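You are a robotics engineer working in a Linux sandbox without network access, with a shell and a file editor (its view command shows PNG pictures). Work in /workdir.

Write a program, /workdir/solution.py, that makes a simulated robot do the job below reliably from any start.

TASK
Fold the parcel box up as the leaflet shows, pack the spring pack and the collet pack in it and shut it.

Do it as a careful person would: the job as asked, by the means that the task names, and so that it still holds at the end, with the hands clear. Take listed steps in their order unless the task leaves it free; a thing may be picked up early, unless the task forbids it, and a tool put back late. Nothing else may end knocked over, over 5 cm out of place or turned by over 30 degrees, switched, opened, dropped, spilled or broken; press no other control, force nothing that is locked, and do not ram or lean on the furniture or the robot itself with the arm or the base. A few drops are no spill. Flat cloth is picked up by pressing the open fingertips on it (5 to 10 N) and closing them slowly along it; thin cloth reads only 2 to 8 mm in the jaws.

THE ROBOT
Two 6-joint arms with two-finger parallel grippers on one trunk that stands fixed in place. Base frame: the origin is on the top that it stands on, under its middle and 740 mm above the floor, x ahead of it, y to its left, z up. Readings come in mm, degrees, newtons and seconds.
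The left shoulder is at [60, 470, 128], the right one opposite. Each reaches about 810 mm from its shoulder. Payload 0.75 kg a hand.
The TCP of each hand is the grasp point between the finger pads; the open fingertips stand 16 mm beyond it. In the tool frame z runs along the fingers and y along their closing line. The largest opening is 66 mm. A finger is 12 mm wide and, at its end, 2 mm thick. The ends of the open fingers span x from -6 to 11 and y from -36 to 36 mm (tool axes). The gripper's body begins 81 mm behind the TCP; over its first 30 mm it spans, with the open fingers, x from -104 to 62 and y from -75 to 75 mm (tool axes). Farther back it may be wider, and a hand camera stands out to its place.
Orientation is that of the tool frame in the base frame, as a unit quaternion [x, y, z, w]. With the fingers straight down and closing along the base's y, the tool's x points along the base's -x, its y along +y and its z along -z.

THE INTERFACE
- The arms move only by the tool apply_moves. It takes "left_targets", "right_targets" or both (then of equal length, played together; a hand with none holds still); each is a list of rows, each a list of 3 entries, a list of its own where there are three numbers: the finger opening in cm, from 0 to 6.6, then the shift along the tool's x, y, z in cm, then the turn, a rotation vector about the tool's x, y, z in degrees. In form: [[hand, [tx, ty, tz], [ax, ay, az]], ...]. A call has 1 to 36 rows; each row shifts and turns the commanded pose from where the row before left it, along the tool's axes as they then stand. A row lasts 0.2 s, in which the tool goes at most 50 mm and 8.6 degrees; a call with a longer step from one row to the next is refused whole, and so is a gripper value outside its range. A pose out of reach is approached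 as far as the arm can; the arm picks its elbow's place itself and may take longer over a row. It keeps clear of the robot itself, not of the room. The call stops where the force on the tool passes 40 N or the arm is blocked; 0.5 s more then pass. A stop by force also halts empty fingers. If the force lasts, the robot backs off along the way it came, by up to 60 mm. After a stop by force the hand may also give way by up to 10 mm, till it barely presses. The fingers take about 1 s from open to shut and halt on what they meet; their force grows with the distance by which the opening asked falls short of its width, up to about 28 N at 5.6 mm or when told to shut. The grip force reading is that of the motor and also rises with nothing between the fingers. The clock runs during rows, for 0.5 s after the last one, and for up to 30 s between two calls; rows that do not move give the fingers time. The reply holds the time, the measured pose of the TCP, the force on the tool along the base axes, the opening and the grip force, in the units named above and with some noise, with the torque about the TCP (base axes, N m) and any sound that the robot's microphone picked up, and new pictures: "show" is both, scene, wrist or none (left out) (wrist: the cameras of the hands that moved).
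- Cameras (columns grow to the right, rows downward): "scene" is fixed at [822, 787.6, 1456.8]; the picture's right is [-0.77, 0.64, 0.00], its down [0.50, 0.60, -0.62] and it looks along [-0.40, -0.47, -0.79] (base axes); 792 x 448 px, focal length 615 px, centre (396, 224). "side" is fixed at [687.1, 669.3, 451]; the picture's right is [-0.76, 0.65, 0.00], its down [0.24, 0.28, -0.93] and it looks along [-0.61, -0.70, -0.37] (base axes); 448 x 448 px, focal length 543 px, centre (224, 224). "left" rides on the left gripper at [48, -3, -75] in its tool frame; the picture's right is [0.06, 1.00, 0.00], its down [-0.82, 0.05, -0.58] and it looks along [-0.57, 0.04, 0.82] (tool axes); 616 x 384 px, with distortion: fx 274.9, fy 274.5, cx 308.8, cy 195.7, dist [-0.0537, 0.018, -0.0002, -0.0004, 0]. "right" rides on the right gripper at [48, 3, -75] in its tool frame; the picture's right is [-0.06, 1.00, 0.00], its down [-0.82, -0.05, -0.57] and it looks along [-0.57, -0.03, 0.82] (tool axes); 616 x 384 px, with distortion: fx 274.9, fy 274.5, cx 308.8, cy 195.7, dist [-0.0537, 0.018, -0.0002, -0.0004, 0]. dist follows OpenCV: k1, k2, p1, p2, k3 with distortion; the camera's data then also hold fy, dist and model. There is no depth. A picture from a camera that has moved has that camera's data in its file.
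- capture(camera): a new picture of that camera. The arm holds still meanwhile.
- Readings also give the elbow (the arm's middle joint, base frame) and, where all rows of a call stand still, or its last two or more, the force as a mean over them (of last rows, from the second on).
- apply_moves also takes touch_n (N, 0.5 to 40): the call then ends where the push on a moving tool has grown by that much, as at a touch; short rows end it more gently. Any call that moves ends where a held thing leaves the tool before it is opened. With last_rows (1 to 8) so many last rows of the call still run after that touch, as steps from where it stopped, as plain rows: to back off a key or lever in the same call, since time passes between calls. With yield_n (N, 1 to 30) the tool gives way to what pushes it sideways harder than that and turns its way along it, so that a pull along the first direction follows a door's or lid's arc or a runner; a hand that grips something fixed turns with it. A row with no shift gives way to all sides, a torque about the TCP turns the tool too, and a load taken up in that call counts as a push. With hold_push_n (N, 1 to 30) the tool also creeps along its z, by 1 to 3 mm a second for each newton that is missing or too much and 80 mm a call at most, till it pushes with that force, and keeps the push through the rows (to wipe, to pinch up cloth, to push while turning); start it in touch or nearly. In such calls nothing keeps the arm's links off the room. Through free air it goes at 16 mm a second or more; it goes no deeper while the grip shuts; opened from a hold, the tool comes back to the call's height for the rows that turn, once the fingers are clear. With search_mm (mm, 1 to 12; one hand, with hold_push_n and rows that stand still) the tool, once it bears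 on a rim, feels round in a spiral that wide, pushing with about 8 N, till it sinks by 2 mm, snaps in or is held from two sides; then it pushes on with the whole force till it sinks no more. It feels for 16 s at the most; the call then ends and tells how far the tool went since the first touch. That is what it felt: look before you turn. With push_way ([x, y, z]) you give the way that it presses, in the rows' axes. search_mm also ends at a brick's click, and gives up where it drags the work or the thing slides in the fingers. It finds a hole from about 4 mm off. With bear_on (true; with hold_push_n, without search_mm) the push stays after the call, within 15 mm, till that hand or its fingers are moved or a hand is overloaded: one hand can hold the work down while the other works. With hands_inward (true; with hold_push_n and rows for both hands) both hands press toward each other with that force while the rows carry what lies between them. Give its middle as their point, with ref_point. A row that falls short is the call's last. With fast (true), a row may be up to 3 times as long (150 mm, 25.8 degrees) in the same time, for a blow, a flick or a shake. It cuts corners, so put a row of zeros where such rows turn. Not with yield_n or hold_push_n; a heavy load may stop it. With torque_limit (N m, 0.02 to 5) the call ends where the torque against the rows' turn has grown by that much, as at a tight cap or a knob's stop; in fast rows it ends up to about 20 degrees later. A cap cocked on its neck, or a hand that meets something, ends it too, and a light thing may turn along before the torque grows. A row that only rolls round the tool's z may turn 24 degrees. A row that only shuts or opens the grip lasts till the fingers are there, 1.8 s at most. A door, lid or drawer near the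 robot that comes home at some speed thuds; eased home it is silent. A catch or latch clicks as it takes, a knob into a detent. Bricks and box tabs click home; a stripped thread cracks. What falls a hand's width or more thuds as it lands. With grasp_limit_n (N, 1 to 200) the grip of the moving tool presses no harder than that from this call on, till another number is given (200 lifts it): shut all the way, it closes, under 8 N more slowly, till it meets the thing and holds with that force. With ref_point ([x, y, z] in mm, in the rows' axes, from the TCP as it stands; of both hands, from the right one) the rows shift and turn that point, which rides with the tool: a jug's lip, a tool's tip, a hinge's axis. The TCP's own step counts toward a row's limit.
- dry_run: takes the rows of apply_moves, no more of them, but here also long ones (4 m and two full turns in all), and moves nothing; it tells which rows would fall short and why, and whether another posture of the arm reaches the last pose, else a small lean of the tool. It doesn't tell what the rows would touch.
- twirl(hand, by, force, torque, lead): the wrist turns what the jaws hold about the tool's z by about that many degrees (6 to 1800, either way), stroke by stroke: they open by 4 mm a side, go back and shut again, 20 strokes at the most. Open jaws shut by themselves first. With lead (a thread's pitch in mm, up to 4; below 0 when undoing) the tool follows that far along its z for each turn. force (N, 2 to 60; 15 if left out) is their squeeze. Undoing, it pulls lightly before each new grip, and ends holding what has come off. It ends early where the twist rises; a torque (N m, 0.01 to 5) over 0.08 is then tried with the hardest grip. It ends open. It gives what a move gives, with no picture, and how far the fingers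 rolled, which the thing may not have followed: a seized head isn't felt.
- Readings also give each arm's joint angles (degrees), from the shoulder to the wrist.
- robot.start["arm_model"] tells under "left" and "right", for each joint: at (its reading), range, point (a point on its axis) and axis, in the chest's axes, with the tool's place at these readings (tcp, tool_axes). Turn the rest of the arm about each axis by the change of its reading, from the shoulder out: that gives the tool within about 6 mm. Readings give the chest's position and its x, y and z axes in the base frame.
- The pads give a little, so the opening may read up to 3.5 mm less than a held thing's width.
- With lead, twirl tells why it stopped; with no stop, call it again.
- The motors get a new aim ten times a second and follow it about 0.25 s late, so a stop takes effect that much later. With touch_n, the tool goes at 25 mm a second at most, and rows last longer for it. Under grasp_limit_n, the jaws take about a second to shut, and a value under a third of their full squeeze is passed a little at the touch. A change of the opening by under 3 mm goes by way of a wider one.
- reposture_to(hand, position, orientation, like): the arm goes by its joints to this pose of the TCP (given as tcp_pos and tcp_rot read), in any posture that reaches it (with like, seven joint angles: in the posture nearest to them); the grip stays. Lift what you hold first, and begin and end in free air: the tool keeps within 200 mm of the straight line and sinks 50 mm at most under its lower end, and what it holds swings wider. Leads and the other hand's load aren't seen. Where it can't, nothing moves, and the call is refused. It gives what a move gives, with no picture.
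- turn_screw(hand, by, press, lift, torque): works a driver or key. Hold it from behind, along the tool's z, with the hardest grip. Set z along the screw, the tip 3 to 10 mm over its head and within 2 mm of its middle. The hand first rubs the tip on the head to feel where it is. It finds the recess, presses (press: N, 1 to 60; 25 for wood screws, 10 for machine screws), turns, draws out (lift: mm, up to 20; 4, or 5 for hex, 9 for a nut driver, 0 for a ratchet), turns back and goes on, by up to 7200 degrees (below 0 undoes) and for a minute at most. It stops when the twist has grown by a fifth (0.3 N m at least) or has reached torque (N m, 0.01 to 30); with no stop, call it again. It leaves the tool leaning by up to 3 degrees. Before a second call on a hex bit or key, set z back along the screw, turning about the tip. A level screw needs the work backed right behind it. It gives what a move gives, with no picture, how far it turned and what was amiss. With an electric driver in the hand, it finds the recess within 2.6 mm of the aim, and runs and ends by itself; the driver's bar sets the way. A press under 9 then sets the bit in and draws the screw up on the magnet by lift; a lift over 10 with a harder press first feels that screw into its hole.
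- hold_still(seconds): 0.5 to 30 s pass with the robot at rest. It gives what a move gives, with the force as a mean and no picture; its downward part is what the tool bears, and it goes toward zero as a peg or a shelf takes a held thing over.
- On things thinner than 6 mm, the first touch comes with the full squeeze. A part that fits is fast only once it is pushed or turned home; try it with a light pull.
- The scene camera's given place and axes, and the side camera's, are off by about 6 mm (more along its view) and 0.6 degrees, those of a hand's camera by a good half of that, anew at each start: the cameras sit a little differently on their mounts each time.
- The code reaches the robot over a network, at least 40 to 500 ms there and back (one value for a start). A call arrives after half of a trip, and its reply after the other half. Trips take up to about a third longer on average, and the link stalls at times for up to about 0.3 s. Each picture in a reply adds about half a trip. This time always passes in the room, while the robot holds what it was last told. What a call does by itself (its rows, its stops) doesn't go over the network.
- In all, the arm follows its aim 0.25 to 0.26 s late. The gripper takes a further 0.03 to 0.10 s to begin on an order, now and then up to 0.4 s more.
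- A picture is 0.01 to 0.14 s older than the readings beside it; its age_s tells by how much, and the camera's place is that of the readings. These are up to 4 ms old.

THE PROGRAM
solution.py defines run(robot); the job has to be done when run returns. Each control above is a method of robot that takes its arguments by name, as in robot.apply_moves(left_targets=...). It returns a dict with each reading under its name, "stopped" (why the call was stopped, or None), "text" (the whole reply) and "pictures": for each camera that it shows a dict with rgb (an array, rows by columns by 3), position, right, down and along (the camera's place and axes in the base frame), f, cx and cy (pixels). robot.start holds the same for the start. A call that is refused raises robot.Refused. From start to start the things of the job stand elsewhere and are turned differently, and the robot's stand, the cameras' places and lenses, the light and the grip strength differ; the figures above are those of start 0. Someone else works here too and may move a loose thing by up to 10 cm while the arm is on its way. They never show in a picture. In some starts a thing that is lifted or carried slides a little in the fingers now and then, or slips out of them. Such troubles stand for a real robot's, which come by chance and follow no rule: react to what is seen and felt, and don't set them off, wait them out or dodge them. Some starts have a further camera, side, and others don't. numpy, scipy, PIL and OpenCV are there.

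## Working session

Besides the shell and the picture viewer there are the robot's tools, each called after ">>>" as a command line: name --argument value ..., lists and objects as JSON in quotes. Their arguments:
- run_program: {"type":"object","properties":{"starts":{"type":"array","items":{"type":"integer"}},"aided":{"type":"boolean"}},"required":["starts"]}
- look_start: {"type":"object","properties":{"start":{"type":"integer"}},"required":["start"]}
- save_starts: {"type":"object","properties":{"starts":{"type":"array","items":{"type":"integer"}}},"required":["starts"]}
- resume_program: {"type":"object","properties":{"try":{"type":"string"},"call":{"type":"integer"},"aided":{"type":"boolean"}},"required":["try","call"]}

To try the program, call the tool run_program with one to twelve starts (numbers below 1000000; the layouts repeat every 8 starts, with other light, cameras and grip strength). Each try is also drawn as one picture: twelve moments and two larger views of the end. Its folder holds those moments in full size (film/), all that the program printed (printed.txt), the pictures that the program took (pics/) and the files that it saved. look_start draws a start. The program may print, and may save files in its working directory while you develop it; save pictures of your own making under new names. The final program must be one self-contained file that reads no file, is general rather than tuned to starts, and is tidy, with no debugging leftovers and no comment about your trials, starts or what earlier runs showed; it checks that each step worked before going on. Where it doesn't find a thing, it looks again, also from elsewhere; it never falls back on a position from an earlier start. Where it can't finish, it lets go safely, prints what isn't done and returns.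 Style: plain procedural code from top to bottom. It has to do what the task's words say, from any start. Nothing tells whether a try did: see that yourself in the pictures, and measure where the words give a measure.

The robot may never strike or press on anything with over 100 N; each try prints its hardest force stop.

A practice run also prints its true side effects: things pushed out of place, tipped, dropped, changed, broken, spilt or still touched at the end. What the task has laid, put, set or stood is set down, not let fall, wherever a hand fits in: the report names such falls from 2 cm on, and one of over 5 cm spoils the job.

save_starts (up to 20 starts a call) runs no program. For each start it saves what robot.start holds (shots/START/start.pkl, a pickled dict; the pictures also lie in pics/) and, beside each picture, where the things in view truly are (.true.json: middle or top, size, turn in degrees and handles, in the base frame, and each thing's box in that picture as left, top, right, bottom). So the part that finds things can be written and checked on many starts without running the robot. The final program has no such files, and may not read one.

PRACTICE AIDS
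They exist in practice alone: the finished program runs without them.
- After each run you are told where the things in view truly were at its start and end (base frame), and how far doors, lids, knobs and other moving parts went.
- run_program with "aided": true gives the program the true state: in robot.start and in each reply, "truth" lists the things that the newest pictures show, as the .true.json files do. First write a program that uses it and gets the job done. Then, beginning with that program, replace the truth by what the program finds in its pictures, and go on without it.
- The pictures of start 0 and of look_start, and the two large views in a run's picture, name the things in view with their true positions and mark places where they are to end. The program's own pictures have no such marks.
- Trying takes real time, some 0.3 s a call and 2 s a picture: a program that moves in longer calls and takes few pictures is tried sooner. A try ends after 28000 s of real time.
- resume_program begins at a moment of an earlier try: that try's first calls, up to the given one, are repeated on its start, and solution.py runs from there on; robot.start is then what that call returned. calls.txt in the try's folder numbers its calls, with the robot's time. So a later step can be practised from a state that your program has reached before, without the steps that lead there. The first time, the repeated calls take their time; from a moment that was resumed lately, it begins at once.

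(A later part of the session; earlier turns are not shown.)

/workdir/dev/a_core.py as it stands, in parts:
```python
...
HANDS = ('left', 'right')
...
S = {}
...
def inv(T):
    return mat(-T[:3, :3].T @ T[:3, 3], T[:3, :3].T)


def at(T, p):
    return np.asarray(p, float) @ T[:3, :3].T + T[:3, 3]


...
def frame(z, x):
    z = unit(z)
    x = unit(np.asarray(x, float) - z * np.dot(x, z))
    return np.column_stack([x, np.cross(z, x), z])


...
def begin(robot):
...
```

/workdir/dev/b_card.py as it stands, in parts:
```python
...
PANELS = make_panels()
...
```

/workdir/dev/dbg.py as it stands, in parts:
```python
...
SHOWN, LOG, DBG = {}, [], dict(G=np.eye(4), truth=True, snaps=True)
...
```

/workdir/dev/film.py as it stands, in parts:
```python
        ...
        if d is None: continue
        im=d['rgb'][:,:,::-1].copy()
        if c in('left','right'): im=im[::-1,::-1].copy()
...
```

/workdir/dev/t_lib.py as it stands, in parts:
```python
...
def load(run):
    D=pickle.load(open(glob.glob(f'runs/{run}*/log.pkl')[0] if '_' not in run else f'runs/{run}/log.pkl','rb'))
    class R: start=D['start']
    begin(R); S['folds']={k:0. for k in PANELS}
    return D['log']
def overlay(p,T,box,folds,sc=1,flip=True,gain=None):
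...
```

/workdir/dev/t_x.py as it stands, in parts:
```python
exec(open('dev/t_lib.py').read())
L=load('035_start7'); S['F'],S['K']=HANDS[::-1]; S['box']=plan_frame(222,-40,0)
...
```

```bash
cd /workdir; cat runs/036_start17/printed.txt | cut -c1-220; ls runs/036_start17 runs/036_start17/film; du -sh runs; df -h . | tail -1
```

```text
calibrated 7 [249.2  -1.9] [-0.3 -0.1  0.7  0.8  0.9 -2.8] [-0.8 -0.1 -0.1  3.4  1.2  0. ]
[10] t=44 look [249.6  -2.2] err[ 0.3 -0.3 -0. ] moved[-0. -0.  0.] |
-- far side
  [18] lifted [-1.9 -0.6 -0.2]  s+=45
  [21] swept [-0.7 -0.9 -0.1]  s+=75
[28] t=90 look [249.7  -1.8] err[0.2 0.1 0.1] moved[ 0.3 -0.1  0.3] s+:66/nan |
-- near side
[36] t=107 look [216.6 -24.3] err[-0.4  0.1  0.1] moved[-8.   0.6  0.6] |
[44] t=122 look [217.5 -25.4] err[-0.6 -0.3  0.1] moved[-7.  -0.1  0.6] |
[52] t=138 look [218.  -25.1] err[-0.4  0.  -0.1] moved[-6.6 -0.1  0.6] |
  [60] lifted [1.7 0.4 0. ]  s+=68 s-=38
  [63] swept [1.9 0.4 0. ]  s-=71
[70] t=182 look [219.4 -24.5] err[-0.3 -0.1 -0.2] moved[1.3 0.7 0.3] s-:66/nan |
-- ear
[78] t=198 look [204.7 -25.7] err[-0.  -0.2  0.1] moved[-7.3 -0.5  0.3] |
[86] t=214 look [204.3 -26.1] err[-0.1  0.1 -0. ] moved[-7.6 -1.2  0.6] |
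[94] t=229 look [204.6 -25.5] err[-0.1 -0.  -0.2] moved[-7.3 -0.5  0.9] |
[104] t=260 look [204.7 -25.7] err[-0.3 -0.2  0.1] moved[ 0.3 -0.  -0.3] e-+:67/71 | e-+=71
-- ear
[112] t=276 look [204.9 -25.6] err[-0.1 -0.  -0.1] moved[-7.  -0.5  0.6] |
[120] t=291 look [205.  -26.8] err[-0.   0.   0.2] moved[-7.  -1.8  0.6] |
[128] t=307 look [204.8 -25.6] err[-0.2  0.2 -0. ] moved[-7.  -0.8  0.6] |
[138] t=337 look [204.7 -25.7] err[-0.3 -0.2 -0.1] moved[ 0.   0.3 -0. ] e++:73/71 | e++=71
-- ear
[146] t=352 look [203.8 -26.8] err[-0.6 -0.3  0.1] moved[-7.6 -1.5  0.6] |
[154] t=368 look [202.3 -27. ] err[-0.4 -0.5  0.2] moved[-9.3 -1.5  0.9] |
[162] t=383 look [202.9 -26.1] err[-0.1 -0.2  0.2] moved[-9.  -0.8  0.6] |
[172] t=414 look [203.1 -25.9] err[-0.6 -0.1 -0. ] moved[ 0.7 -0.   0.3] e--:69/70 | e--=70
-- ear
[180] t=429 look [203.6 -27.4] err[-0.1 -0.6 -0.1] moved[-8.3 -1.8  0.9] |
[188] t=445 look [202.4 -26.5] err[-0.3 -0.3  0.1] moved[-9.3 -1.2  0.9] |
[196] t=460 look [203.3 -27.5] err[-0.4 -0.3 -0. ] moved[-8.3 -2.2  0.9] |
[206] t=490 look [203.1 -27.1] err[-0.2  0.1  0.2] moved[-0.3  0.  -0.3] e+-:71/69 | e+-=69
-- top
[214] t=506 look [201.  -26.5] err[-0.3  0.   0.1] moved[-10.6  -1.5   1.2] |
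[222] t=521 look [202.4 -25.3] err[ 0.1  0.2 -0.1] moved[-9.6 -0.5  1.2] |
[230] t=537 look [203.4 -27.3] err[-0.3  0.5 -0.1] moved[-8.3 -2.8  0.9] |
  [239] lifted [-0.2  0.5  0. ]  s-=67
  [242] swept [-0.2  0.5  0. ] 
top: the left hand's grip reads 0.0 mm
    in crease_top:733 lift_flap:675 check_grip:630
[247] t=580 look [197.2 -40.8] err[-0.2  0.1 -0. ] moved[ -6.5 -12.9   0.3] top:-3/-0 front:2/0 |
[255] t=596 look [200.9 -27.6] err[-0.5  0.3  0.2] moved[-10.6  -2.9   1.2] |
[263] t=612 look [200.5 -26.2] err[-0.1  0.3  0.2] moved[-11.3  -1.5   0.9] |
[271] t=627 look [201.2 -25.7] err[-0.5  0.2  0.1] moved[-10.3  -0.9   0.9] |
  [280] lifted [0.2 1.7 0. ] 
  [283] swept [0.2 1.5 0. ] 
top: the left hand's grip reads 0.0 mm
    in crease_top:733 lift_flap:675 check_grip:630
STOP stopped in row 1 (right hand): the force on the tool passed its limit at 45 N (the readings are from after the stop); the commanded pose is now the measured one []
while letting go: stopped in row 1 (right hand): the force on the tool passed its limit at 45 N (the readings are from after the stop); the commanded pose is now the measured one
[289] t=671 look [201.5 -24.5] err[-0.2  0.  -0. ] moved[ 0.   1.3 -0. ] top:-2/1 front:2/1 |
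[297] t=687 look [203.5 -25.4] err[-0.5  0.4 -0.1] moved[-8.  -0.8  1.2] |
[305] t=702 look [203.2 -27.1] err[-0.2  0.4  0. ] moved[-8.6 -2.5  1.2] |
[313] t=718 look [203.1 -27.4] err[-0.2  0.5  0. ] moved[-8.6 -2.8  1.2] |
  [322] lifted [-0.3  0.1  0. ]  front=15 inner=14 top=34
  [325] swept [-0.1  0.1  0. ]  front=37 inner=10 top=31
  [329] over [-0.4  4.9  0.3]  e++=85 e-+=85 front=13 top=118
[334] t=772 look [202.6 -26. ] err[-0.1  0.1  0. ] moved[-0.6  1.7  0.3] top:62/62 front:17/18 | e++=72 e-+=72 front=18 inner=1 top=62
-- front
[342] t=788 look [202.9 -25.9] err[-0.4  0.6  0. ] moved[-8.6 -1.5  1.2] | front=9
[350] t=803 look [202.8 -27.9] err[-0.3 -1.  -0.1] moved[-9.  -1.8  1.2] |
[358] t=819 look [202.7 -27.7] err[-0.7 -1.1 -0.2] moved[-8.6 -1.5  1.2] |
  [364] pushed [-0.3  0.1 -0.1]  e++=126 e-+=126 front=101 top=45
[368] t=847 look [204.3 -26.2] err[ 1.   0.3 -0.5] moved[ 0.  0. -0.] top:51/51 front:48/50 | e++=72 e-+=72 front=50 top=51
-- roll
sliding the box: the right hand's grip reads 7.8 mm
    in shift_blank:700 check_grip:630
[374] t=861 look [185.2 -29.6] err[ 3.6  0.8 -1. ] moved[-21.7  -3.7   2.1] |
sliding the box: the right hand's grip reads 0.0 mm
    in shift_blank:700 check_grip:630
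[380] t=874 look [182.3 -31. ] err[-0.2 -0.4  0.3] moved[ 0.7 -0.  -0.3] |
sliding the box: the right hand's grip reads 0.1 mm
    in shift_blank:700 check_grip:630
[386] t=888 look [183.5 -30.6] err[ 0.1 -0.6 -0. ] moved[ 1.   0.6 -0. ] |
  [392] roof [-0.1  0.1  0.1]  e++=143 e-+=137 front=92 inner=5 s-=77 top=75
  [397] side [3.9 2.5 1.8]  e++=149 e-+=120 s+=73 s-=85 top=78
  [402] side [-1.   2.3  0.1]  e++=102 e-+=116 s+=92 top=81
  [407] held [-1.2  2.5 -0.1]  e++=100 s+=88
  [409] astride [-1.2  2.3  0.1]  e-+=113 front=89 s-=91 top=89
  [411] rolled [-1.2  2.3  0.1]  e++=92 e-+=92 inner=64
STOP stopped in row 5 (left hand): the held thing left the tool; the commanded pose is now the measured one []
  [415] pinched [-1.6  4.9  0.4]  e++=90 e-+=90 inner=78
      l at[ 3.4 93.2 15.9] off[0.4 0.2 1.9] F[-1.   8.8  2.6] g19.2
  [417] rock9 [-1.8  0.6  0.4]  inner=109 top=70
      l at[ 3.2 93.4 16.6] off[0.2 0.4 2.6] F[  2.6 -11.1   3.6] g10.2
  [419] rock-7 [-1.7 -1.7  0.2]  inner=97 top=84 heard: click, click
      l at[ 3.7 92.6 16. ] off[ 0.7 -0.4  2. ] F[-1.2  9.1  3.1] g9.0
[425] t=964 look [182.  -30.6] err[ 1.1  0.3 -0.2] moved[-2.5 -0.9  0.3] front:83/90 |
-- back
[432] t=983 look [222.  38.] err[ 0.9  0.4 -0.3] moved[-0.9 -2.5 -0. ] |
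  [437] tipped [-0.   8.2  0.3] tilt29
      l at[ 2.9 99.3 14.3] off[-0.1 -1.4 -0.4] F[ 3.7 -6.6 -3. ] g8.5
  [445] ears [-2.4 15.4  1.7]  e+-=105 e--=108 flap=12 inner=94 lid=12
STOP stopped in row 8 (right hand): the force on the tool passed its limit at 40 N (the readings are from after the stop); the commanded pose is now the measured one []
back: stopped in row 8 (right hand): the force on the tool passed its limit at 40 N (the readings are from after the stop); the commanded pose is now the measured one
    in raise_back:884 move:261 play:220
[453] t=1046 look [226.5  40.7] err[ -5.9 -94.1  -7.6] moved[ 3.7 97.4  4.6] back:2/22 lid:7/3 | back=22 flap=1 lid=3
-- wing
[460] t=1066 look [224.4  39.2] err[ 1.4 -0.8 -0.5] moved[ 1.  -0.1  0.6] | e+-=81 e--=81
  [467] over [-0.1  0.4  0. ]  w+=108
      r at[  79.2 -258.9   99.5] off[ 0.3 -0.8 -0.4] F[ 4.5 -0.6  1.3] g1.9
[473] t=1097 look [224.   39.9] err[ 1.   0.3 -0.3] moved[-0.  -0.3  0. ] w+:56/55 back:21/22 lid:5/3 | w+=55
-- wing
STOP None ["right hand out of reach, approached as far as the arm can: row 2 (row 2: the arm would meet the robot's body; short by 7.0 mm and 0.0 degrees)"]
wing: a pose was out of reach
    in crease_wing:906 move:261 play:220
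[481] t=1116 look [216.1  49.8] err[ 1.2 -0.1 -0.4] moved[-7.9 10.4  0.6] w-:-1/1 back:20/21 lid:5/3 |
[488] t=1135 look [221.8  45.5] err[ 0.8 -0.7 -0.3] moved[-1.   6.3  0. ] |
STOP None ["right hand out of reach, approached as far as the arm can: row 2 (row 2: the arm would meet the robot's body; short by 11.0 mm and 0.0 degrees)"]
wing: a pose was out of reach
    in crease_wing:906 move:261 play:220
[496] t=1154 look [214.9  56.2] err[ 1.3 -0.4 -0.6] moved[-7.4 10.3  0.6] w-:-1/1 back:19/20 lid:5/2 | back=20
[503] t=1172 look [222.1  44. ] err[ 0.7  0.1 -0.2] moved[-0.7  3.9 -0.3] |
STOP None ["right hand out of reach, approached as far as the arm can: row 2 (row 2: the arm would meet the robot's body; short by 22.0 mm and 1.0 degrees)"]
wing: a pose was out of reach
    in crease_wing:906 move:261 play:220
[511] t=1192 look [214.8  53.5] err[ 0.9 -0.1 -0.2] moved[-7.4  9.6  0.3] w-:-1/1 back:19/19 lid:4/3 | top=87
STUCK wing
runs/036_start17:
calls.txt
film
film.png
log.pkl
pics
printed.txt
solution.py

runs/036_start17/film:
00_0s.png
01_70s.png
02_116s.png
03_220s.png
04_428s.png
05_598s.png
06_693s.png
07_835s.png
08_937s.png
09_1001s.png
10_1079s.png
11_1192s.png
936M	runs
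/dev/vda        252G  2.5G   79G   3% /
```

```bash
cd /workdir; for s in 21 22 23; do echo "=== $s"; cat runs/036_start$s/printed.txt | cut -c1-170 | head -60; done
```

```text
=== 21
calibrated 7 [205.6  11.5] [ 0.   0.5  0.1  0.5  1.3 -0.6] [ 0.7 -0.   0.5 -2.2  0.7 -3.4]
[10] t=44 look [205.4  11. ] err[-0.3 -0.4 -0. ] moved[ 0.  0. -0.] |
-- far side
  [18] lifted [-1.4 -0.7 -0.1]  s+=48
  [21] swept [-0.8 -0.9 -0.3]  s+=72
[28] t=90 look [205.5  12.4] err[-0.1 -0.   0.1] moved[ 0.2  1.  -0. ] s+:66/nan |
-- near side
[36] t=107 look [219.5 -24.8] err[ 0.2  0.  -0. ] moved[-5.7  0.1  0.3] |
[44] t=122 look [219.  -27.1] err[ 0.1 -0.2 -0.1] moved[-6.1 -1.9  0.6] |
[52] t=138 look [218.2 -28.5] err[ 0.2 -0.3 -0.1] moved[-7.1 -3.2  0.6] |
  [60] lifted [ 1.6 -0.1  0.2]  s+=67 s-=41
  [63] swept [ 1.8 -0.2  0. ]  s-=72
[70] t=183 look [219.4 -28.5] err[-0.2 -0.3 -0. ] moved[ 1.7 -0.   0.3] s-:66/nan |
-- ear
[78] t=199 look [206.2 -26.5] err[-0.8 -0.3 -0. ] moved[-5.1 -1.2  0.6] |
[86] t=215 look [205.3 -27.8] err[-0.3 -0.2  0.1] moved[-6.4 -2.5  0.3] |
[94] t=231 look [203.6 -25.3] err[-0.3 -0.1  0. ] moved[-8.1 -0.2  0.6] |
[104] t=261 look [203.6 -24.9] err[-0.3  0.3 -0. ] moved[ 0.  0. -0.] e-+:72/72 | e-+=72
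-- ear
[112] t=277 look [204.2 -26.8] err[-0.4 -0.2  0.2] moved[-7.4 -1.5  0.3] |
[120] t=292 look [204.9 -27.9] err[-0.3  0.  -0. ] moved[-6.7 -2.9  0.9] |
[128] t=308 look [206.  -27.5] err[-0.3 -0.3 -0.2] moved[-5.7 -2.2  0.9] |
[138] t=339 look [205.6 -27.5] err[-0.  -0.3 -0.1] moved[-0.7  0.  -0. ] e++:73/71 | e++=71
-- ear
[146] t=355 look [203.5 -26.8] err[-0.1  0.1  0.1] moved[-8.4 -1.9  0.9] |
[154] t=370 look [204.  -25.5] err[-0.2 -0.3  0.2] moved[-7.7 -0.2  0.3] |
[162] t=386 look [205.1 -26. ] err[ 0.2 -0.4 -0.2] moved[-7.1 -0.5  0.6] |
[172] t=417 look [205.3 -25.8] err[-0.3 -0.3  0.2] moved[ 0.7 -0.  -0.3] e--:72/70 | e--=70
-- ear
[180] t=433 look [204.6 -25.1] err[-0.  -0.2 -0.1] moved[-7.4  0.1  0.9] |
[188] t=448 look [206.  -26.2] err[-0.3 -0.4 -0.2] moved[-5.7 -0.9  0.3] |
[196] t=464 look [204.2 -25.1] err[-0.  -0.2 -0.1] moved[-7.7  0.1  0.9] |
[206] t=494 look [204.7 -24.8] err[ 0.1 -0.3 -0.1] moved[ 0.3  0.3 -0. ] e+-:72/70 | e+-=70
-- top
[214] t=510 look [204.8 -26.6] err[-0.1 -0.1 -0.1] moved[-7.1 -1.5  0.6] |
[222] t=526 look [206. -24.] err[ 0.   0.2 -0.2] moved[-6.1  0.8  0.6] |
[230] t=541 look [204.2 -23.7] err[-0.4  0.5 -0.1] moved[-7.4  0.8  0.3] |
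  [239] lifted [-0.1  0.3  0. ]  s-=67
  [242] swept [-0.1  0.3  0. ] 
top: the left hand's grip reads 0.0 mm
    in crease_top:733 lift_flap:675 check_grip:630
[247] t=585 look [199.6 -35.6] err[-0.  -0.1  0.2] moved[ -5.1 -11.3  -0. ] top:-3/-0 front:1/0 |
[255] t=600 look [198.7 -27.1] err[-0.3 -0.2  0. ] moved[-13.1  -1.9   1.2] |
sliding the box: the right hand's grip reads 0.0 mm
    in shift_blank:700 check_grip:630
[261] t=614 look [179.4 -38.6] err[ 9.5  0.  -1.9] moved[-29.3 -12.1   4.2] |
sliding the box: the right hand's grip reads 0.0 mm
    in shift_blank:700 check_grip:630
[267] t=628 look [169.9 -39.7] err[-0.  -0.1  0.1] moved[0. 0. 0.] |
  [276] lifted [ 0.   0.4 -0. ]  s+=49
  [279] swept [ 0.1  0.6 -0. ] 
top: the left hand's grip reads 0.0 mm
    in crease_top:733 lift_flap:675 check_grip:630
[284] t=672 look [171.5 -49.6] err[ 8.6  0.  -1.9] moved[ -8.  -10.3   0.6] top:1/-0 front:-0/0 |
sliding the box: the right hand's grip reads 0.1 mm
    in shift_blank:700 check_grip:630
[290] t=686 look [169.  -49.4] err[ 0.  -0.2  0.1] moved[ 6.1  0.7 -0.6] |
sliding the box: the right hand's grip reads 0.0 mm
    in shift_blank:700 check_grip:630
[296] t=700 look [169.2 -49.4] err[ 0.3 -0.2  0.1] moved[ 0.  0. -0.] |
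=== 22
calibrated 7 [196.   34.1] [ 0.1  0.  -0.3 -0.   2.1 -2.2] [ 1.3 -0.6  0.9 -4.8  0.6 -2.7]
[10] t=44 look [196.3  33.5] err[ 0.2 -0.5  0.1] moved[-0.1 -0.  -0. ] |
-- far side
  [18] lifted [-1.   0.2 -0.5]  s+=40
  [21] swept [-0.2  0.  -0.4]  s+=73
[28] t=90 look [195.3  34.9] err[-0.5 -0.7 -0.2] moved[0.1 1.7 0.4] s+:66/nan |
-- near side
[36] t=107 look [218.2 -25. ] err[ 0.  -0.3  0.1] moved[-6.9  0.3  0.2] |
[44] t=123 look [217.1 -25.1] err[-0.  -0.4  0. ] moved[-7.9  0.3  0.2] |
sliding the box: the right hand's grip reads 7.4 mm
    in shift_blank:700 check_grip:630
[50] t=136 look [199.3 -27.9] err[ 4.  -0.4 -0.8] moved[-21.9  -2.8   1.8] | s+=59
STOP stopped in row 9 (left hand): the force on the tool passed its limit at 40 N (the readings are from after the stop); the commanded pose is now the measured one []
near side: stopped in row 9 (left hand): the force on the tool passed its limit at 40 N (the readings are from after the stop); the commanded pose is now the measured one
    in fold_side:682 lift_flap:666 move:261 play:220
[60] t=157 look [198.3 -26.7] err[ 0.1 -0.4  0.2] moved[ 2.9  1.2 -0.1] s-:0/nan |
sliding the box: the right hand's grip reads 0.0 mm
    in shift_blank:700 check_grip:630
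[66] t=171 look [198.7 -26.7] err[ 0.5 -0.4  0.2] moved[0. 0. 0.] |
sliding the box: the right hand's grip reads 0.2 mm
    in shift_blank:700 check_grip:630
[72] t=185 look [198.4 -26.7] err[-0.1 -0.3  0.2] moved[ 0.3 -0.   0. ] |
sliding the box: the right hand's grip reads 0.0 mm
    in shift_blank:700 check_grip:630
[78] t=198 look [198.4 -26.7] err[-0.1 -0.4  0.2] moved[0. 0. 0.] |
  [86] lifted [2.  0.7 0.1]  s+=51 s-=4
  [89] swept [5.  0.8 0.7]  s-=68
[96] t=243 look [200.2 -27.1] err[ 0.1 -0.5  0. ] moved[ 1.7 -0.4  0. ] s-:65/nan |
-- ear
sliding the box: the right hand's grip reads 0.0 mm
    in shift_blank:700 check_grip:630
[102] t=257 look [200.1 -27. ] err[-0.  -0.3 -0. ] moved[0. 0. 0.] |
sliding the box: the right hand's grip reads 0.1 mm
    in shift_blank:700 check_grip:630
[108] t=271 look [200.4 -27.1] err[-0.1 -0.8 -0.1] moved[0.3 0.3 0. ] |
sliding the box: the right hand's grip reads 0.0 mm
    in shift_blank:700 check_grip:630
[114] t=285 look [200.8 -27. ] err[ 0.3 -0.6 -0.1] moved[0. 0. 0.] |
[124] t=315 look [200.3 -27.3] err[ 0.1 -0.6 -0.1] moved[-0.3 -0.3  0. ] e-+:67/71 | e-+=71
-- ear
sliding the box: the right hand's grip reads 0.0 mm
    in shift_blank:700 check_grip:630
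[130] t=329 look [200.4 -27. ] err[ 0.2 -0.3 -0.1] moved[0. 0. 0.] |
sliding the box: the right hand's grip reads 0.2 mm
    in shift_blank:700 check_grip:630
[136] t=343 look [200.2 -27.1] err[-0.2 -0.4 -0. ] moved[ 0.3 -0.   0. ] |
sliding the box: the right hand's grip reads 0.2 mm
    in shift_blank:700 check_grip:630
[142] t=357 look [200.2 -27.2] err[-0.3 -0.5 -0. ] moved[0. 0. 0.] |
ear: the left hand's grip reads 0.1 mm
    in fold_ear:719 check_grip:630
[150] t=373 look [202.8 -30.7] err[ 0.3 -0.4  0.1] moved[ 1.9 -3.7  0. ] e++:-8/-1 |
sliding the box: the right hand's grip reads 0.0 mm
    in shift_blank:700 check_grip:630
[156] t=386 look [203.1 -30.7] err[-0.  -0.3  0. ] moved[ 0.7 -0.   0. ] |
sliding the box: the right hand's grip reads 0.0 mm
    in shift_blank:700 check_grip:630
[162] t=401 look [204.5 -30.4] err[ 0.  -0.7 -0.1] moved[1.4 0.6 0. ] |
sliding the box: the right hand's grip reads 0.0 mm
    in shift_blank:700 check_grip:630
=== 23
calibrated 7 [155.    9.4] [ 0.6 -0.4  0.4 -2.1  0.3  1.5] [-0.9  0.4 -0.2  2.8  1.2  3.9]
[10] t=44 look [154.7   9.4] err[-0.2 -0.1 -0.1] moved[-0.1  0.1  0.1] |
-- far side
STOP None ["right hand out of reach, approached as far as the arm can: row 8 (row 8: the arm would meet the robot's body; short by 7.0 mm and 1.0 degrees)"]
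far side: a pose was out of reach
    in fold_side:682 lift_flap:664 hold_down:621 move:261 play:220
[18] t=62 look [151.3  -1.9] err[-0.3 -0.1 -0.1] moved[-2.8 11.5 -0. ] s+:-0/nan |
STOP None ["right hand out of reach, approached as far as the arm can: row 8 (row 8: the arm would meet the robot's body; short by 7.0 mm and 1.0 degrees)"]
far side: a pose was out of reach
    in fold_side:682 lift_flap:664 hold_down:621 move:261 play:220
STOP stopped in row 1 (right hand): the force on the tool passed its limit at 42 N (the readings are from after the stop); the commanded pose is now the measured one []
while letting go: stopped in row 1 (right hand): the force on the tool passed its limit at 42 N (the readings are from after the stop); the commanded pose is now the meas
[27] t=79 look [152.6   2.7] err[ 0.  -0.4 -0.1] moved[ 0.8 -4.4 -0. ] s+:0/nan |
  [35] lifted [-0.3  0.9 -0.2] 
STOP stopped in row 6 (right hand): the force on the tool passed its limit at 40 N (the readings are from after the stop); the commanded pose is now the measured one []
far side: stopped in row 6 (right hand): the force on the tool passed its limit at 40 N (the readings are from after the stop); the commanded pose is now the measured one
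    in fold_side:682 lift_flap:670 move:261 play:220
[41] t=113 look [150.    1.8] err[-0.2 -0.5  0.2] moved[-2.3  1.1 -0.9] s+:4/nan |
STUCK far side
```

View /workdir/runs/036_start17/film.png

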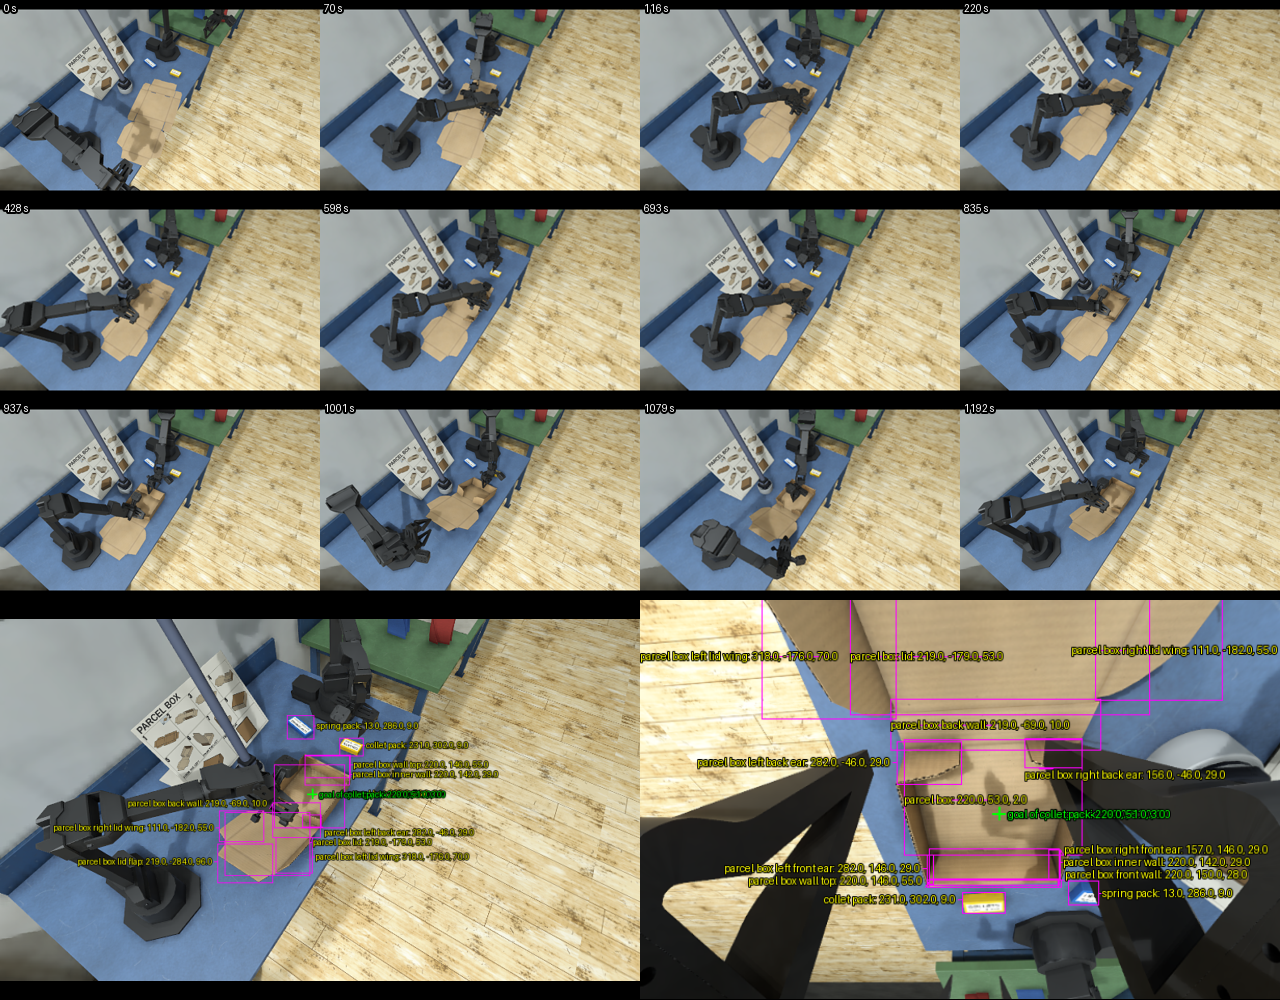

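```bash
cd /workdir; python3 - <<'E'
import re
s=open('dev/t_lib.py').read()
s=s.replace("""    class R: start=D['start']
    begin(R); S['folds']={k:0. for k in PANELS}
    return D['log']""","""    for r in [D['start']]+[l['r'] for l in D['log']]:
        for p in (r.get('pictures') or {}).values():
            if np.ndim(p['rgb'])<3: p['rgb']=cv2.imdecode(p['rgb'],1)[:,:,::-1].copy()
    class R: start=D['start']
    begin(R); S['folds']={k:0. for k in PANELS}; DBG['G']=D.get('G',np.eye(4))
    return D['log']""")
open('dev/t_lib.py','w').write(s)
s=open('dev/film.py').read()
s=s.replace("im=d['rgb'][:,:,::-1].copy()","im=d['rgb'][:,:,::-1].copy() if np.ndim(d['rgb'])==3 else cv2.imdecode(d['rgb'],1)")
open('dev/film.py','w').write(s)
E
python3 dev/film.py 036_start17 scene 235 330 1 3 0.6; head -30 runs/036_start17/calls.txt | cut -c1-200
```

```text
runs/036_start17 9
1 0.1 s capture
2 5.3 s apply_moves
3 13.2 s apply_moves
4 14.8 s apply_moves
5 18.7 s apply_moves
6 22.1 s apply_moves
7 25.6 s apply_moves
8 31.5 s apply_moves
9 35.8 s apply_moves
10 43.4 s apply_moves
11 44.2 s apply_moves
12 47.3 s apply_moves
13 48.7 s apply_moves
14 50.2 s apply_moves
15 52.6 s apply_moves
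16 54.0 s apply_moves
17 57.3 s apply_moves
18 62.5 s apply_moves
19 62.6 s capture
20 66.4 s apply_moves
21 70.2 s apply_moves
22 70.3 s capture
23 72.6 s apply_moves
24 76.8 s apply_moves
25 83.2 s apply_moves
26 85.0 s apply_moves
27 86.6 s apply_moves
28 89.0 s apply_moves
29 89.8 s apply_moves
30 92.7 s apply_moves
```

```bash
cd /workdir; cat > dev/t_tr.py <<'E'
"""t_tr.py run first last [hands] [tipx,tipy(of half gap),tipz]: where the fingertips were in the box's frame."""
import sys; sys.path.insert(0,'dev')
from t_lib import *
D=pickle.load(open(f'runs/{sys.argv[1]}/log.pkl','rb')); L=D['log']
class R: start=D['start']
begin(R)
for i in range(int(sys.argv[2])-1,int(sys.argv[3])):
    l=L[i]; B=l['box']; out=[]
    for h in HANDS:
        if len(sys.argv)>4 and h[0] not in sys.argv[4]: continue
        T=inv(B)@l[h]['true']; g=l['r'].get(h+'_grip_width',0)
        if h+'_wrist_force' not in l['r']: continue
        out.append(f"{h[0]} {at(T,[3,g/2,16])}{at(T,[3,-g/2,16])} g{g:.0f} F{(np.array(l['r'][h+'_wrist_force'])@B[:3,:3]).round()}")
    print(i+1,l['tag'],*out)
E
python3 dev/t_tr.py 036_start17 232 244 l; echo; python3 dev/t_tr.py 036_start17 273 283 l; echo; python3 dev/t_tr.py 036_start17 315 329 l
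python3 - <<'E'
import sys; sys.path.insert(0,'dev')
import pickle,numpy as np
L=pickle.load(open('runs/036_start17/log.pkl','rb'))['log']
for i,l in enumerate(L):
    if 'out of reach' in l['r']['text']:
        print(i+1,l['r']['text'][:330]); print(np.degrees(l['right']['q']).round(1),np.degrees(l['right']['goal']).round(1))
E
```

```text
232  l [  1.6 212.   18.6][  1.7 146.7  27.8] g66 F[-1. -2.  5.]
233  l [  2.  212.4  17.7][  2.  147.1  26.9] g66 F[-1. -1.  4.]
234  l [  2.  212.8  17.3][  2.  147.5  26.3] g66 F[-0. -0.  3.]
235  l [  2.5 211.8  -0.2][  2.8 146.5   9.1] g66 F[ 0. -0. 14.]
236  l [  1.7 207.1  -0.2][  2.  141.9   9.4] g66 F[-2. 20.  5.]
237  l [ -0.6 180.3  54.3][ -0.7 118.1  76.2] g66 F[-2.  6. -1.]
238  l [  0.3 172.   59.8][ -0.  109.8  81.7] g66 F[-3.  6. -2.]
239 lifted
240  l [  1.8 213.4   3.8][  1.8 150.1  22. ] g66 F[2. 0. 4.]
241  l [  1.  148.1  70.4][  1.  122.4  74.9] g26 F[-3.  8. -1.]
242 swept
243  l [  0.7 144.7  63.1][  0.7 144.7  63.1] g0 F[ 2. -7. -1.]
244  l [  1.2 152.5  61.9][  1.2 138.6  64.4] g14 F[ 2. -5. -2.]

273  l [  0.6 212.7  16.1][  0.5 147.3  25.1] g66 F[-1. -2.  4.]
274  l [  0.6 213.1  15.6][  0.5 147.7  24.6] g66 F[-0. -1.  5.]
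275  l [  0.5 213.6  15.2][  0.4 148.2  24.1] g66 F[0. 1. 3.]
276  l [  1.4 212.1  -0.1][  1.5 146.7   9. ] g66 F[-1.  4. 21.]
277  l [  0.9 208.5  -0.1][  0.8 143.1   9.1] g66 F[-3. 26. 13.]
278  l [ -1.6 180.4  52.7][ -1.6 118.3  75. ] g66 F[-3.  7. -1.]
279  l [ -0.7 172.3  57.8][ -0.8 110.1  80. ] g66 F[-3.  6. -1.]
280 lifted
281  l [  0.9 213.3   1.8][  1.3 149.8  19.7] g66 F[ 1. -1.  4.]
282  l [  0.5 147.5  68.6][  0.5 121.7  72.9] g26 F[-3.  7. -1.]
283 swept

315  l [  0.4 211.4  16.8][  0.5 145.9  26.3] g66 F[-0. -2.  4.]
316  l [  0.7 211.7  15.9][  0.8 146.2  25.4] g66 F[-1. -0.  3.]
317  l [  0.6 212.   15.6][  0.9 146.5  25.1] g66 F[-1.  0.  2.]
318  l [  1.2 210.9  -0.3][  1.5 145.4   9.4] g66 F[-0.  3. 19.]
319  l [  1.2 206.7  -0.2][  1.1 141.1   9.7] g66 F[-3. 24. 10.]
320  l [  0.2 183.4  51.9][ -0. 121.  74.] g66 F[-3. 12.  0.]
321  l [  0.  174.6  57.4][ -0.1 112.1  79. ] g66 F[-2. 11.  0.]
322 lifted
323  l [  1.1 213.    2.8][  1.3 149.4  21.4] g66 F[ 1. -0.  4.]
324  l [  1.1 149.7  69.2][  1.1 123.1  73.7] g27 F[-3. 10. -0.]
325 swept
326  l [  1.1 145.   62.6][  1.1 142.9  63. ] g2 F[ 3. -9.  1.]
327  l [  1.1 145.3  62.9][  1.1 143.2  63.3] g2 F[ 2. -5. -1.]
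328  l [  0.2 132.4  32.1][  0.2 131.2  30.4] g2 F[-3. 13.  3.]
329 over
477 t: 1106.6
left_tcp_pos: [225.4, 2.8, 22.7]
left_tcp_rot: [0.669, 0.695, -0.183, 0.19]
left_wrist_force: [1.1, -1.0, 21.8]
left_moment: [-0.09, 0.0, 0.08]
left_grip_width: 0.0
left_finger_force: 24.1
left_joint angles: [66.2, 21.9, 0.0, 107.3, 26.8, 24.4, -43.6]
left_elbow: [128.4, 316.4, 383.9]
right_tcp_pos: [59.5, -278.8, 137.
[162.1 -30.9 166.  -65.8  86.5  33. ] [159.2 -21.2 168.7 -65.1  80.9  43.6]
492 t: 1144.3
left_tcp_pos: [221.6, 10.4, 22.6]
left_tcp_rot: [0.672, 0.692, -0.186, 0.188]
left_wrist_force: [1.2, -2.1, 25.7]
left_moment: [-0.01, 0.08, 0.0]
left_grip_width: 0.0
left_finger_force: 26.0
left_joint angles: [66.0, 20.8, 0.0, 109.3, 29.1, 24.0, -46.4]
left_elbow: [126.5, 322.1, 387.5]
right_tcp_pos: [52.5, -274.2, 13
[161.3 -26.9 165.  -66.8  85.5  36.6] [158.  -15.3 167.9 -67.2  79.4  49.3]
507 t: 1181.8
left_tcp_pos: [223.0, 8.5, 22.6]
left_tcp_rot: [0.675, 0.689, -0.186, 0.188]
left_wrist_force: [1.7, -0.8, 27.1]
left_moment: [0.24, 0.14, -0.08]
left_grip_width: 0.0
left_finger_force: 24.2
left_joint angles: [65.8, 21.1, 0.0, 108.7, 29.4, 24.5, -47.3]
left_elbow: [127.5, 318.4, 385.3]
right_tcp_pos: [51.2, -278.0, 13
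[163.9 -26.6 165.1 -65.8  87.7  38.6] [160.6 -11.3 168.3 -66.2  79.7  54.8]
```

```bash
cd /workdir; python3 - <<'E'
import sys,glob; sys.path.insert(0,'dev')
import pickle,numpy as np
np.set_printoptions(precision=1,suppress=True,linewidth=200)
for run in sorted(glob.glob('runs/036*')):
  L=pickle.load(open(run+'/log.pkl','rb'))['log']
  n=0
  for i,l in enumerate(L):
    if 'out of reach' in l['r']['text']:
        h='right' if 'right hand out' in l['r']['text'] else 'left'
        n+=1
        if n<3: print(run[-2:],i+1,[x for x in l['r']['text'].split('\n') if 'reach' in x or 'row' in x],l['r']['stopped'],'\n   ',l['r'][h+'_tcp_pos'],np.degrees(l[h]['q']),np.degrees(l[h]['goal']))
E
grep -n "far side\|near side" runs/036_start1[689]/printed.txt runs/036_start20/printed.txt | grep -v "\-\-" | cut -c1-170
```

```text
16 57 ["right hand out of reach, approached as far as the arm can: row 11 (row 11: the arm would meet the robot's body; short by 4.0 mm and 1.0 degrees)"] None 
    [66.7, -86.4, 39.7] [ 98.1  15.  110.2 -21.3  57.1  17.2] [ 96.3  16.2 111.2 -19.4  56.   17.3]
16 88 ["right hand out of reach, approached as far as the arm can: row 13 (row 13: the arm would meet the robot's body; short by 3.0 mm and 0.0 degrees)"] None 
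    [68.1, -72.5, 27.5] [ 97.3  18.4 107.4 -20.6  56.3  16.2] [ 96.2  18.3 107.9 -19.1  57.2  17. ]
17 477 ["right hand out of reach, approached as far as the arm can: row 2 (row 2: the arm would meet the robot's body; short by 7.0 mm and 0.0 degrees)"] None 
    [59.5, -278.8, 137.1] [162.1 -30.9 166.  -65.8  86.5  33. ] [159.2 -21.2 168.7 -65.1  80.9  43.6]
17 492 ["right hand out of reach, approached as far as the arm can: row 2 (row 2: the arm would meet the robot's body; short by 11.0 mm and 0.0 degrees)"] None 
    [52.5, -274.2, 135.3] [161.3 -26.9 165.  -66.8  85.5  36.6] [158.  -15.3 167.9 -67.2  79.4  49.3]
18 48 ["right hand out of reach, approached as far as the arm can: row 3 (row 3: the arm would meet the robot's body; short by 6.0 mm and 1.0 degrees)"] None 
    [49.5, -75.9, 39.2] [ 95.9  17.5 104.6 -10.   60.6   9.2] [ 96.1  17.9 105.2  -9.7  58.4  12.4]
18 75 ["right hand out of reach, approached as far as the arm can: row 1 (row 1: the arm would meet the robot's body; short by 4.0 mm and 0.0 degrees)"] None 
    [52.4, -75.7, 29.1] [ 95.8  18.9 104.7 -10.8  59.8  10. ] [ 95.6  19.9 106.  -10.   55.7  12.7]
23 14 ["right hand out of reach, approached as far as the arm can: row 8 (row 8: the arm would meet the robot's body; short by 7.0 mm and 1.0 degrees)"] None 
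    [125.4, 47.0, 23.7] [ 81.6  23.9 105.5  11.3  16.4 -23. ] [ 80.6  27.7 106.5  13.5  18.2 -18.6]
23 22 ["right hand out of reach, approached as far as the arm can: row 8 (row 8: the arm would meet the robot's body; short by 7.0 mm and 1.0 degrees)"] None 
    [122.5, 35.6, 23.9] [ 81.7  22.2 108.5  12.5  15.  -24.4] [ 80.8  25.9 109.4  14.2  17.  -19.2]
runs/036_start16/printed.txt:17:near side: a pose was out of reach
runs/036_start16/printed.txt:31:near side: a pose was out of reach
runs/036_start16/printed.txt:44:near side: a pose was out of reach
runs/036_start16/printed.txt:47:STUCK near side
runs/036_start18/printed.txt:18:near side: a pose was out of reach
runs/036_start18/printed.txt:31:near side: a pose was out of reach
runs/036_start18/printed.txt:44:near side: a pose was out of reach
runs/036_start18/printed.txt:47:STUCK near sidegrep: warning: stray \ before -
```

```bash
cd /workdir; python3 dev/t_tr.py 036_start17 432 451; python3 dev/film.py 036_start17 scene,left,right 432 453 1 3 0.6; sed -n 1,60p runs/033*/printed.txt | cut -c1-200 | head -40
```

```text
432 look l [ 53.2 192.4 169.3][-12.5 192.4 169.6] g66 F[ 5. -6.  0.] r [ -10.  -189.6  194.9][  56.  -190.5  196.8] g66 F[-4. -5. -4.]
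433  l [  0.4 110.3  94.6][ 0.1 74.3 94.8] g36 F[-2.  6. -0.] r [  -8.8 -186.5  195.8][  57.2 -187.4  197.7] g66 F[-2. -4. -2.]
434  l [ 0.3 96.3 14.2][ 0.3 87.8 14.3] g8 F[1. 0. 9.] r [  -8.6 -186.2  196. ][  57.5 -187.1  197.9] g66 F[-2. -3. -2.]
435  l [ 0.3 96.3 14.2][ 0.3 87.8 14.3] g8 F[ 1. -0.  7.] r [  -1.9 -336.8  283.1][  -0.5 -362.7  222.2] g66 F[ 6. -0.  2.]
436  l [ -0.1 103.   12.2][-0.1 95.6 16.4] g8 F[ 4. -7. -3.] r [  -2.4 -336.8  282.8][  -1.1 -362.7  222. ] g66 F[5. 0. 0.]
437 tipped
438  l [  0.  103.4  12.4][ 0.  96.1 16.6] g8 F[ 3. -4. -2.] r [  -0.1 -299.9  232.1][  -0.1 -300.7  230.2] g2 F[-1. -1.  2.]
439  l [  3.5 108.9  13.9][  3.6 100.4  13.7] g8 F[-4. 26. 10.] r [   9.  -341.8   55.1][   9.  -342.7   53.2] g2 F[  2. -20.   9.]
440  l [ -0.9 112.8  14.2][-0.8 75.8 13.9] g37 F[-2.  9.  0.] r [   6.6 -338.8   54.8][   6.7 -339.7   53. ] g2 F[ 2. -3.  4.]
441  l [ -0.9 111.5  88.5][-0.7 75.5 88.6] g36 F[ 0. -1. -6.] r [   6.2 -338.7   54.8][   6.2 -339.5   53. ] g2 F[ 1. -1.  4.]
442  l [  26.9 -149.7   81.7][ -29.6 -149.8   81.9] g56 F[-4. 17. -3.] r [   5.3 -338.3   54.7][   5.4 -339.2   52.8] g2 F[ 0. -0.  4.]
443  l [  26.2 -151.8   11.8][ -30.3 -151.8   11.9] g56 F[1. 1. 2.] r [   5.1 -338.2   54.7][   5.2 -339.1   52.8] g2 F[ 0. -0.  4.]
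444  l [ 27.1 -86.7  12.2][-29.4 -86.7  12.3] g56 F[  3. -11.  -2.] r [   4.9 -338.1   54.6][   4.9 -339.    52.7] g2 F[1. 0. 3.]
445 ears
446  l [ 27.6 -88.2  24.9][-28.7 -87.7  24.1] g56 F[ 2. -7.  3.] r [   4.6 -338.4   54.5][   4.6 -339.3   52.6] g2 F[-0.  1.  3.]
447  l [ 26.5 -88.2  21.7][-28.8 -86.7  19.6] g55 F[-3.  5. 27.] r [   4.7 -338.5   54.5][   4.7 -339.4   52.6] g2 F[ 0. -3.  3.]
448  l [ 27.6 -84.6   8.1][-28.6 -85.    8.2] g56 F[ 0. -2. 22.] r [  -0.4 -123.2  267. ][  -0.4 -125.3  266.7] g2 F[ -6. -10. -30.]
449  l [ 34.7 -81.    7.2][-21.4 -82.    7.1] g56 F[2. 2. 3.] r [  4.5 -65.2 264.2][  4.5 -67.3 264.2] g2 F[ 5. 12. 11.]
450  l [ 38.5 -82.4   8.3][-27.2 -83.4   8.1] g66 F[ 1. -1.  0.] r [  4.  -58.9 264.1][  4.  -74.7 264.2] g16 F[1. 3. 2.]
451  l [ 36.1 -77.4  90.2][-29.8 -78.1  91. ] g66 F[  1.  -2. -11.] r [  4.4 -61.  265.4][  4.4 -77.7 265.6] g17 F[-0. -1.  4.]
runs/036_start17 6
[1] start (218.6,-55.0,-0.5)  e+-=70 e--=70 front=90 inner=101 s+=89 s-=89 top=80
[6] tipped (219.4,55.6,0.3) tilt29 back=-3
   l at[  0.2 102.7  15.1] off[-1.6  2.   0.7] F[ 5.2 -6.5 -4.2] g8.1
[10] level (219.8,42.0,0.6)  back=2 flap=20 inner=99 lid=6
   r at[   3.4 -349.4   40.3] off[ 0.4  0.6 -0.1] F[ 1.  -0.8  4.9] g2.0
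[15] ears (219.6,42.0,0.5)  e+-=120 e--=119
   l at[  0.3 -89.3  12.8] off[ 0.3 -1.4  1.4] F[  3.1 -12.3  -0.5] g56.3
[18] hold (221.8,42.0,-0.0)  e+-=127 e--=126
   l at[  1.1 -85.4   8.8] off[  5.3 -10.7  27.7] F[-1.8  2.7 21.4] g56.6
[20] back50 (221.8,42.0,-0.0)  back=46 flap=5 lid=14
   r at[   2.6 -233.9  219.8] off[-0.4 -2.1 -0.5] F[-4.  -6.2 -1.2] g1.8
[22] back92 (222.4,42.4,0.3)  back=82 flap=-6 lid=20
   r at[  2.5 -60.1 259.2] off[-0.5 -4.   3.7] F[ -6.7 -21.4  -5.1] g2.3
[26] back (222.6,42.2,0.2)  back=26 flap=-1 lid=6
[30] wing (222.6,42.2,0.2) 
   r at[ 111.4 -259.2   97.2] off[0.9 0.5 3.3] F[8.2 0.1 0. ] g2.0
[32] over (222.6,42.2,0.2)  lid=7 w+=108
   r at[  80.3 -249.6  113.4] off[ 1.3 -1.2  0.6] F[ 6.5  2.4 -0.1] g2.0
[36] wing (222.6,42.2,0.2)  back=24 w+=54
[40] wing (222.6,42.0,0.2) 
   r at[-109.9 -260.2   91.5] off[ 0.6 -0.2 -1.5] F[-2.6 -2.8  2.8] g1.9
[42] over (222.6,41.6,0.3)  w-=108
   r at[ -77.2 -245.5  114.1] off[1.8 3.  2.3] F[-1.5  2.  -4.7] g2.0
[46] wing (222.4,41.6,0.3)  w-=54
[51] flap (222.4,42.4,0.3)  flap=117 lid=10
   r at[   3.8 -280.1  130.7] off[0.8 1.8 0.2] F[-2.1 -6.6  0.3] g2.0
[57] wings (223.8,59.6,-0.1)  e+-=81 e--=81 flap=57 lid=7
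```

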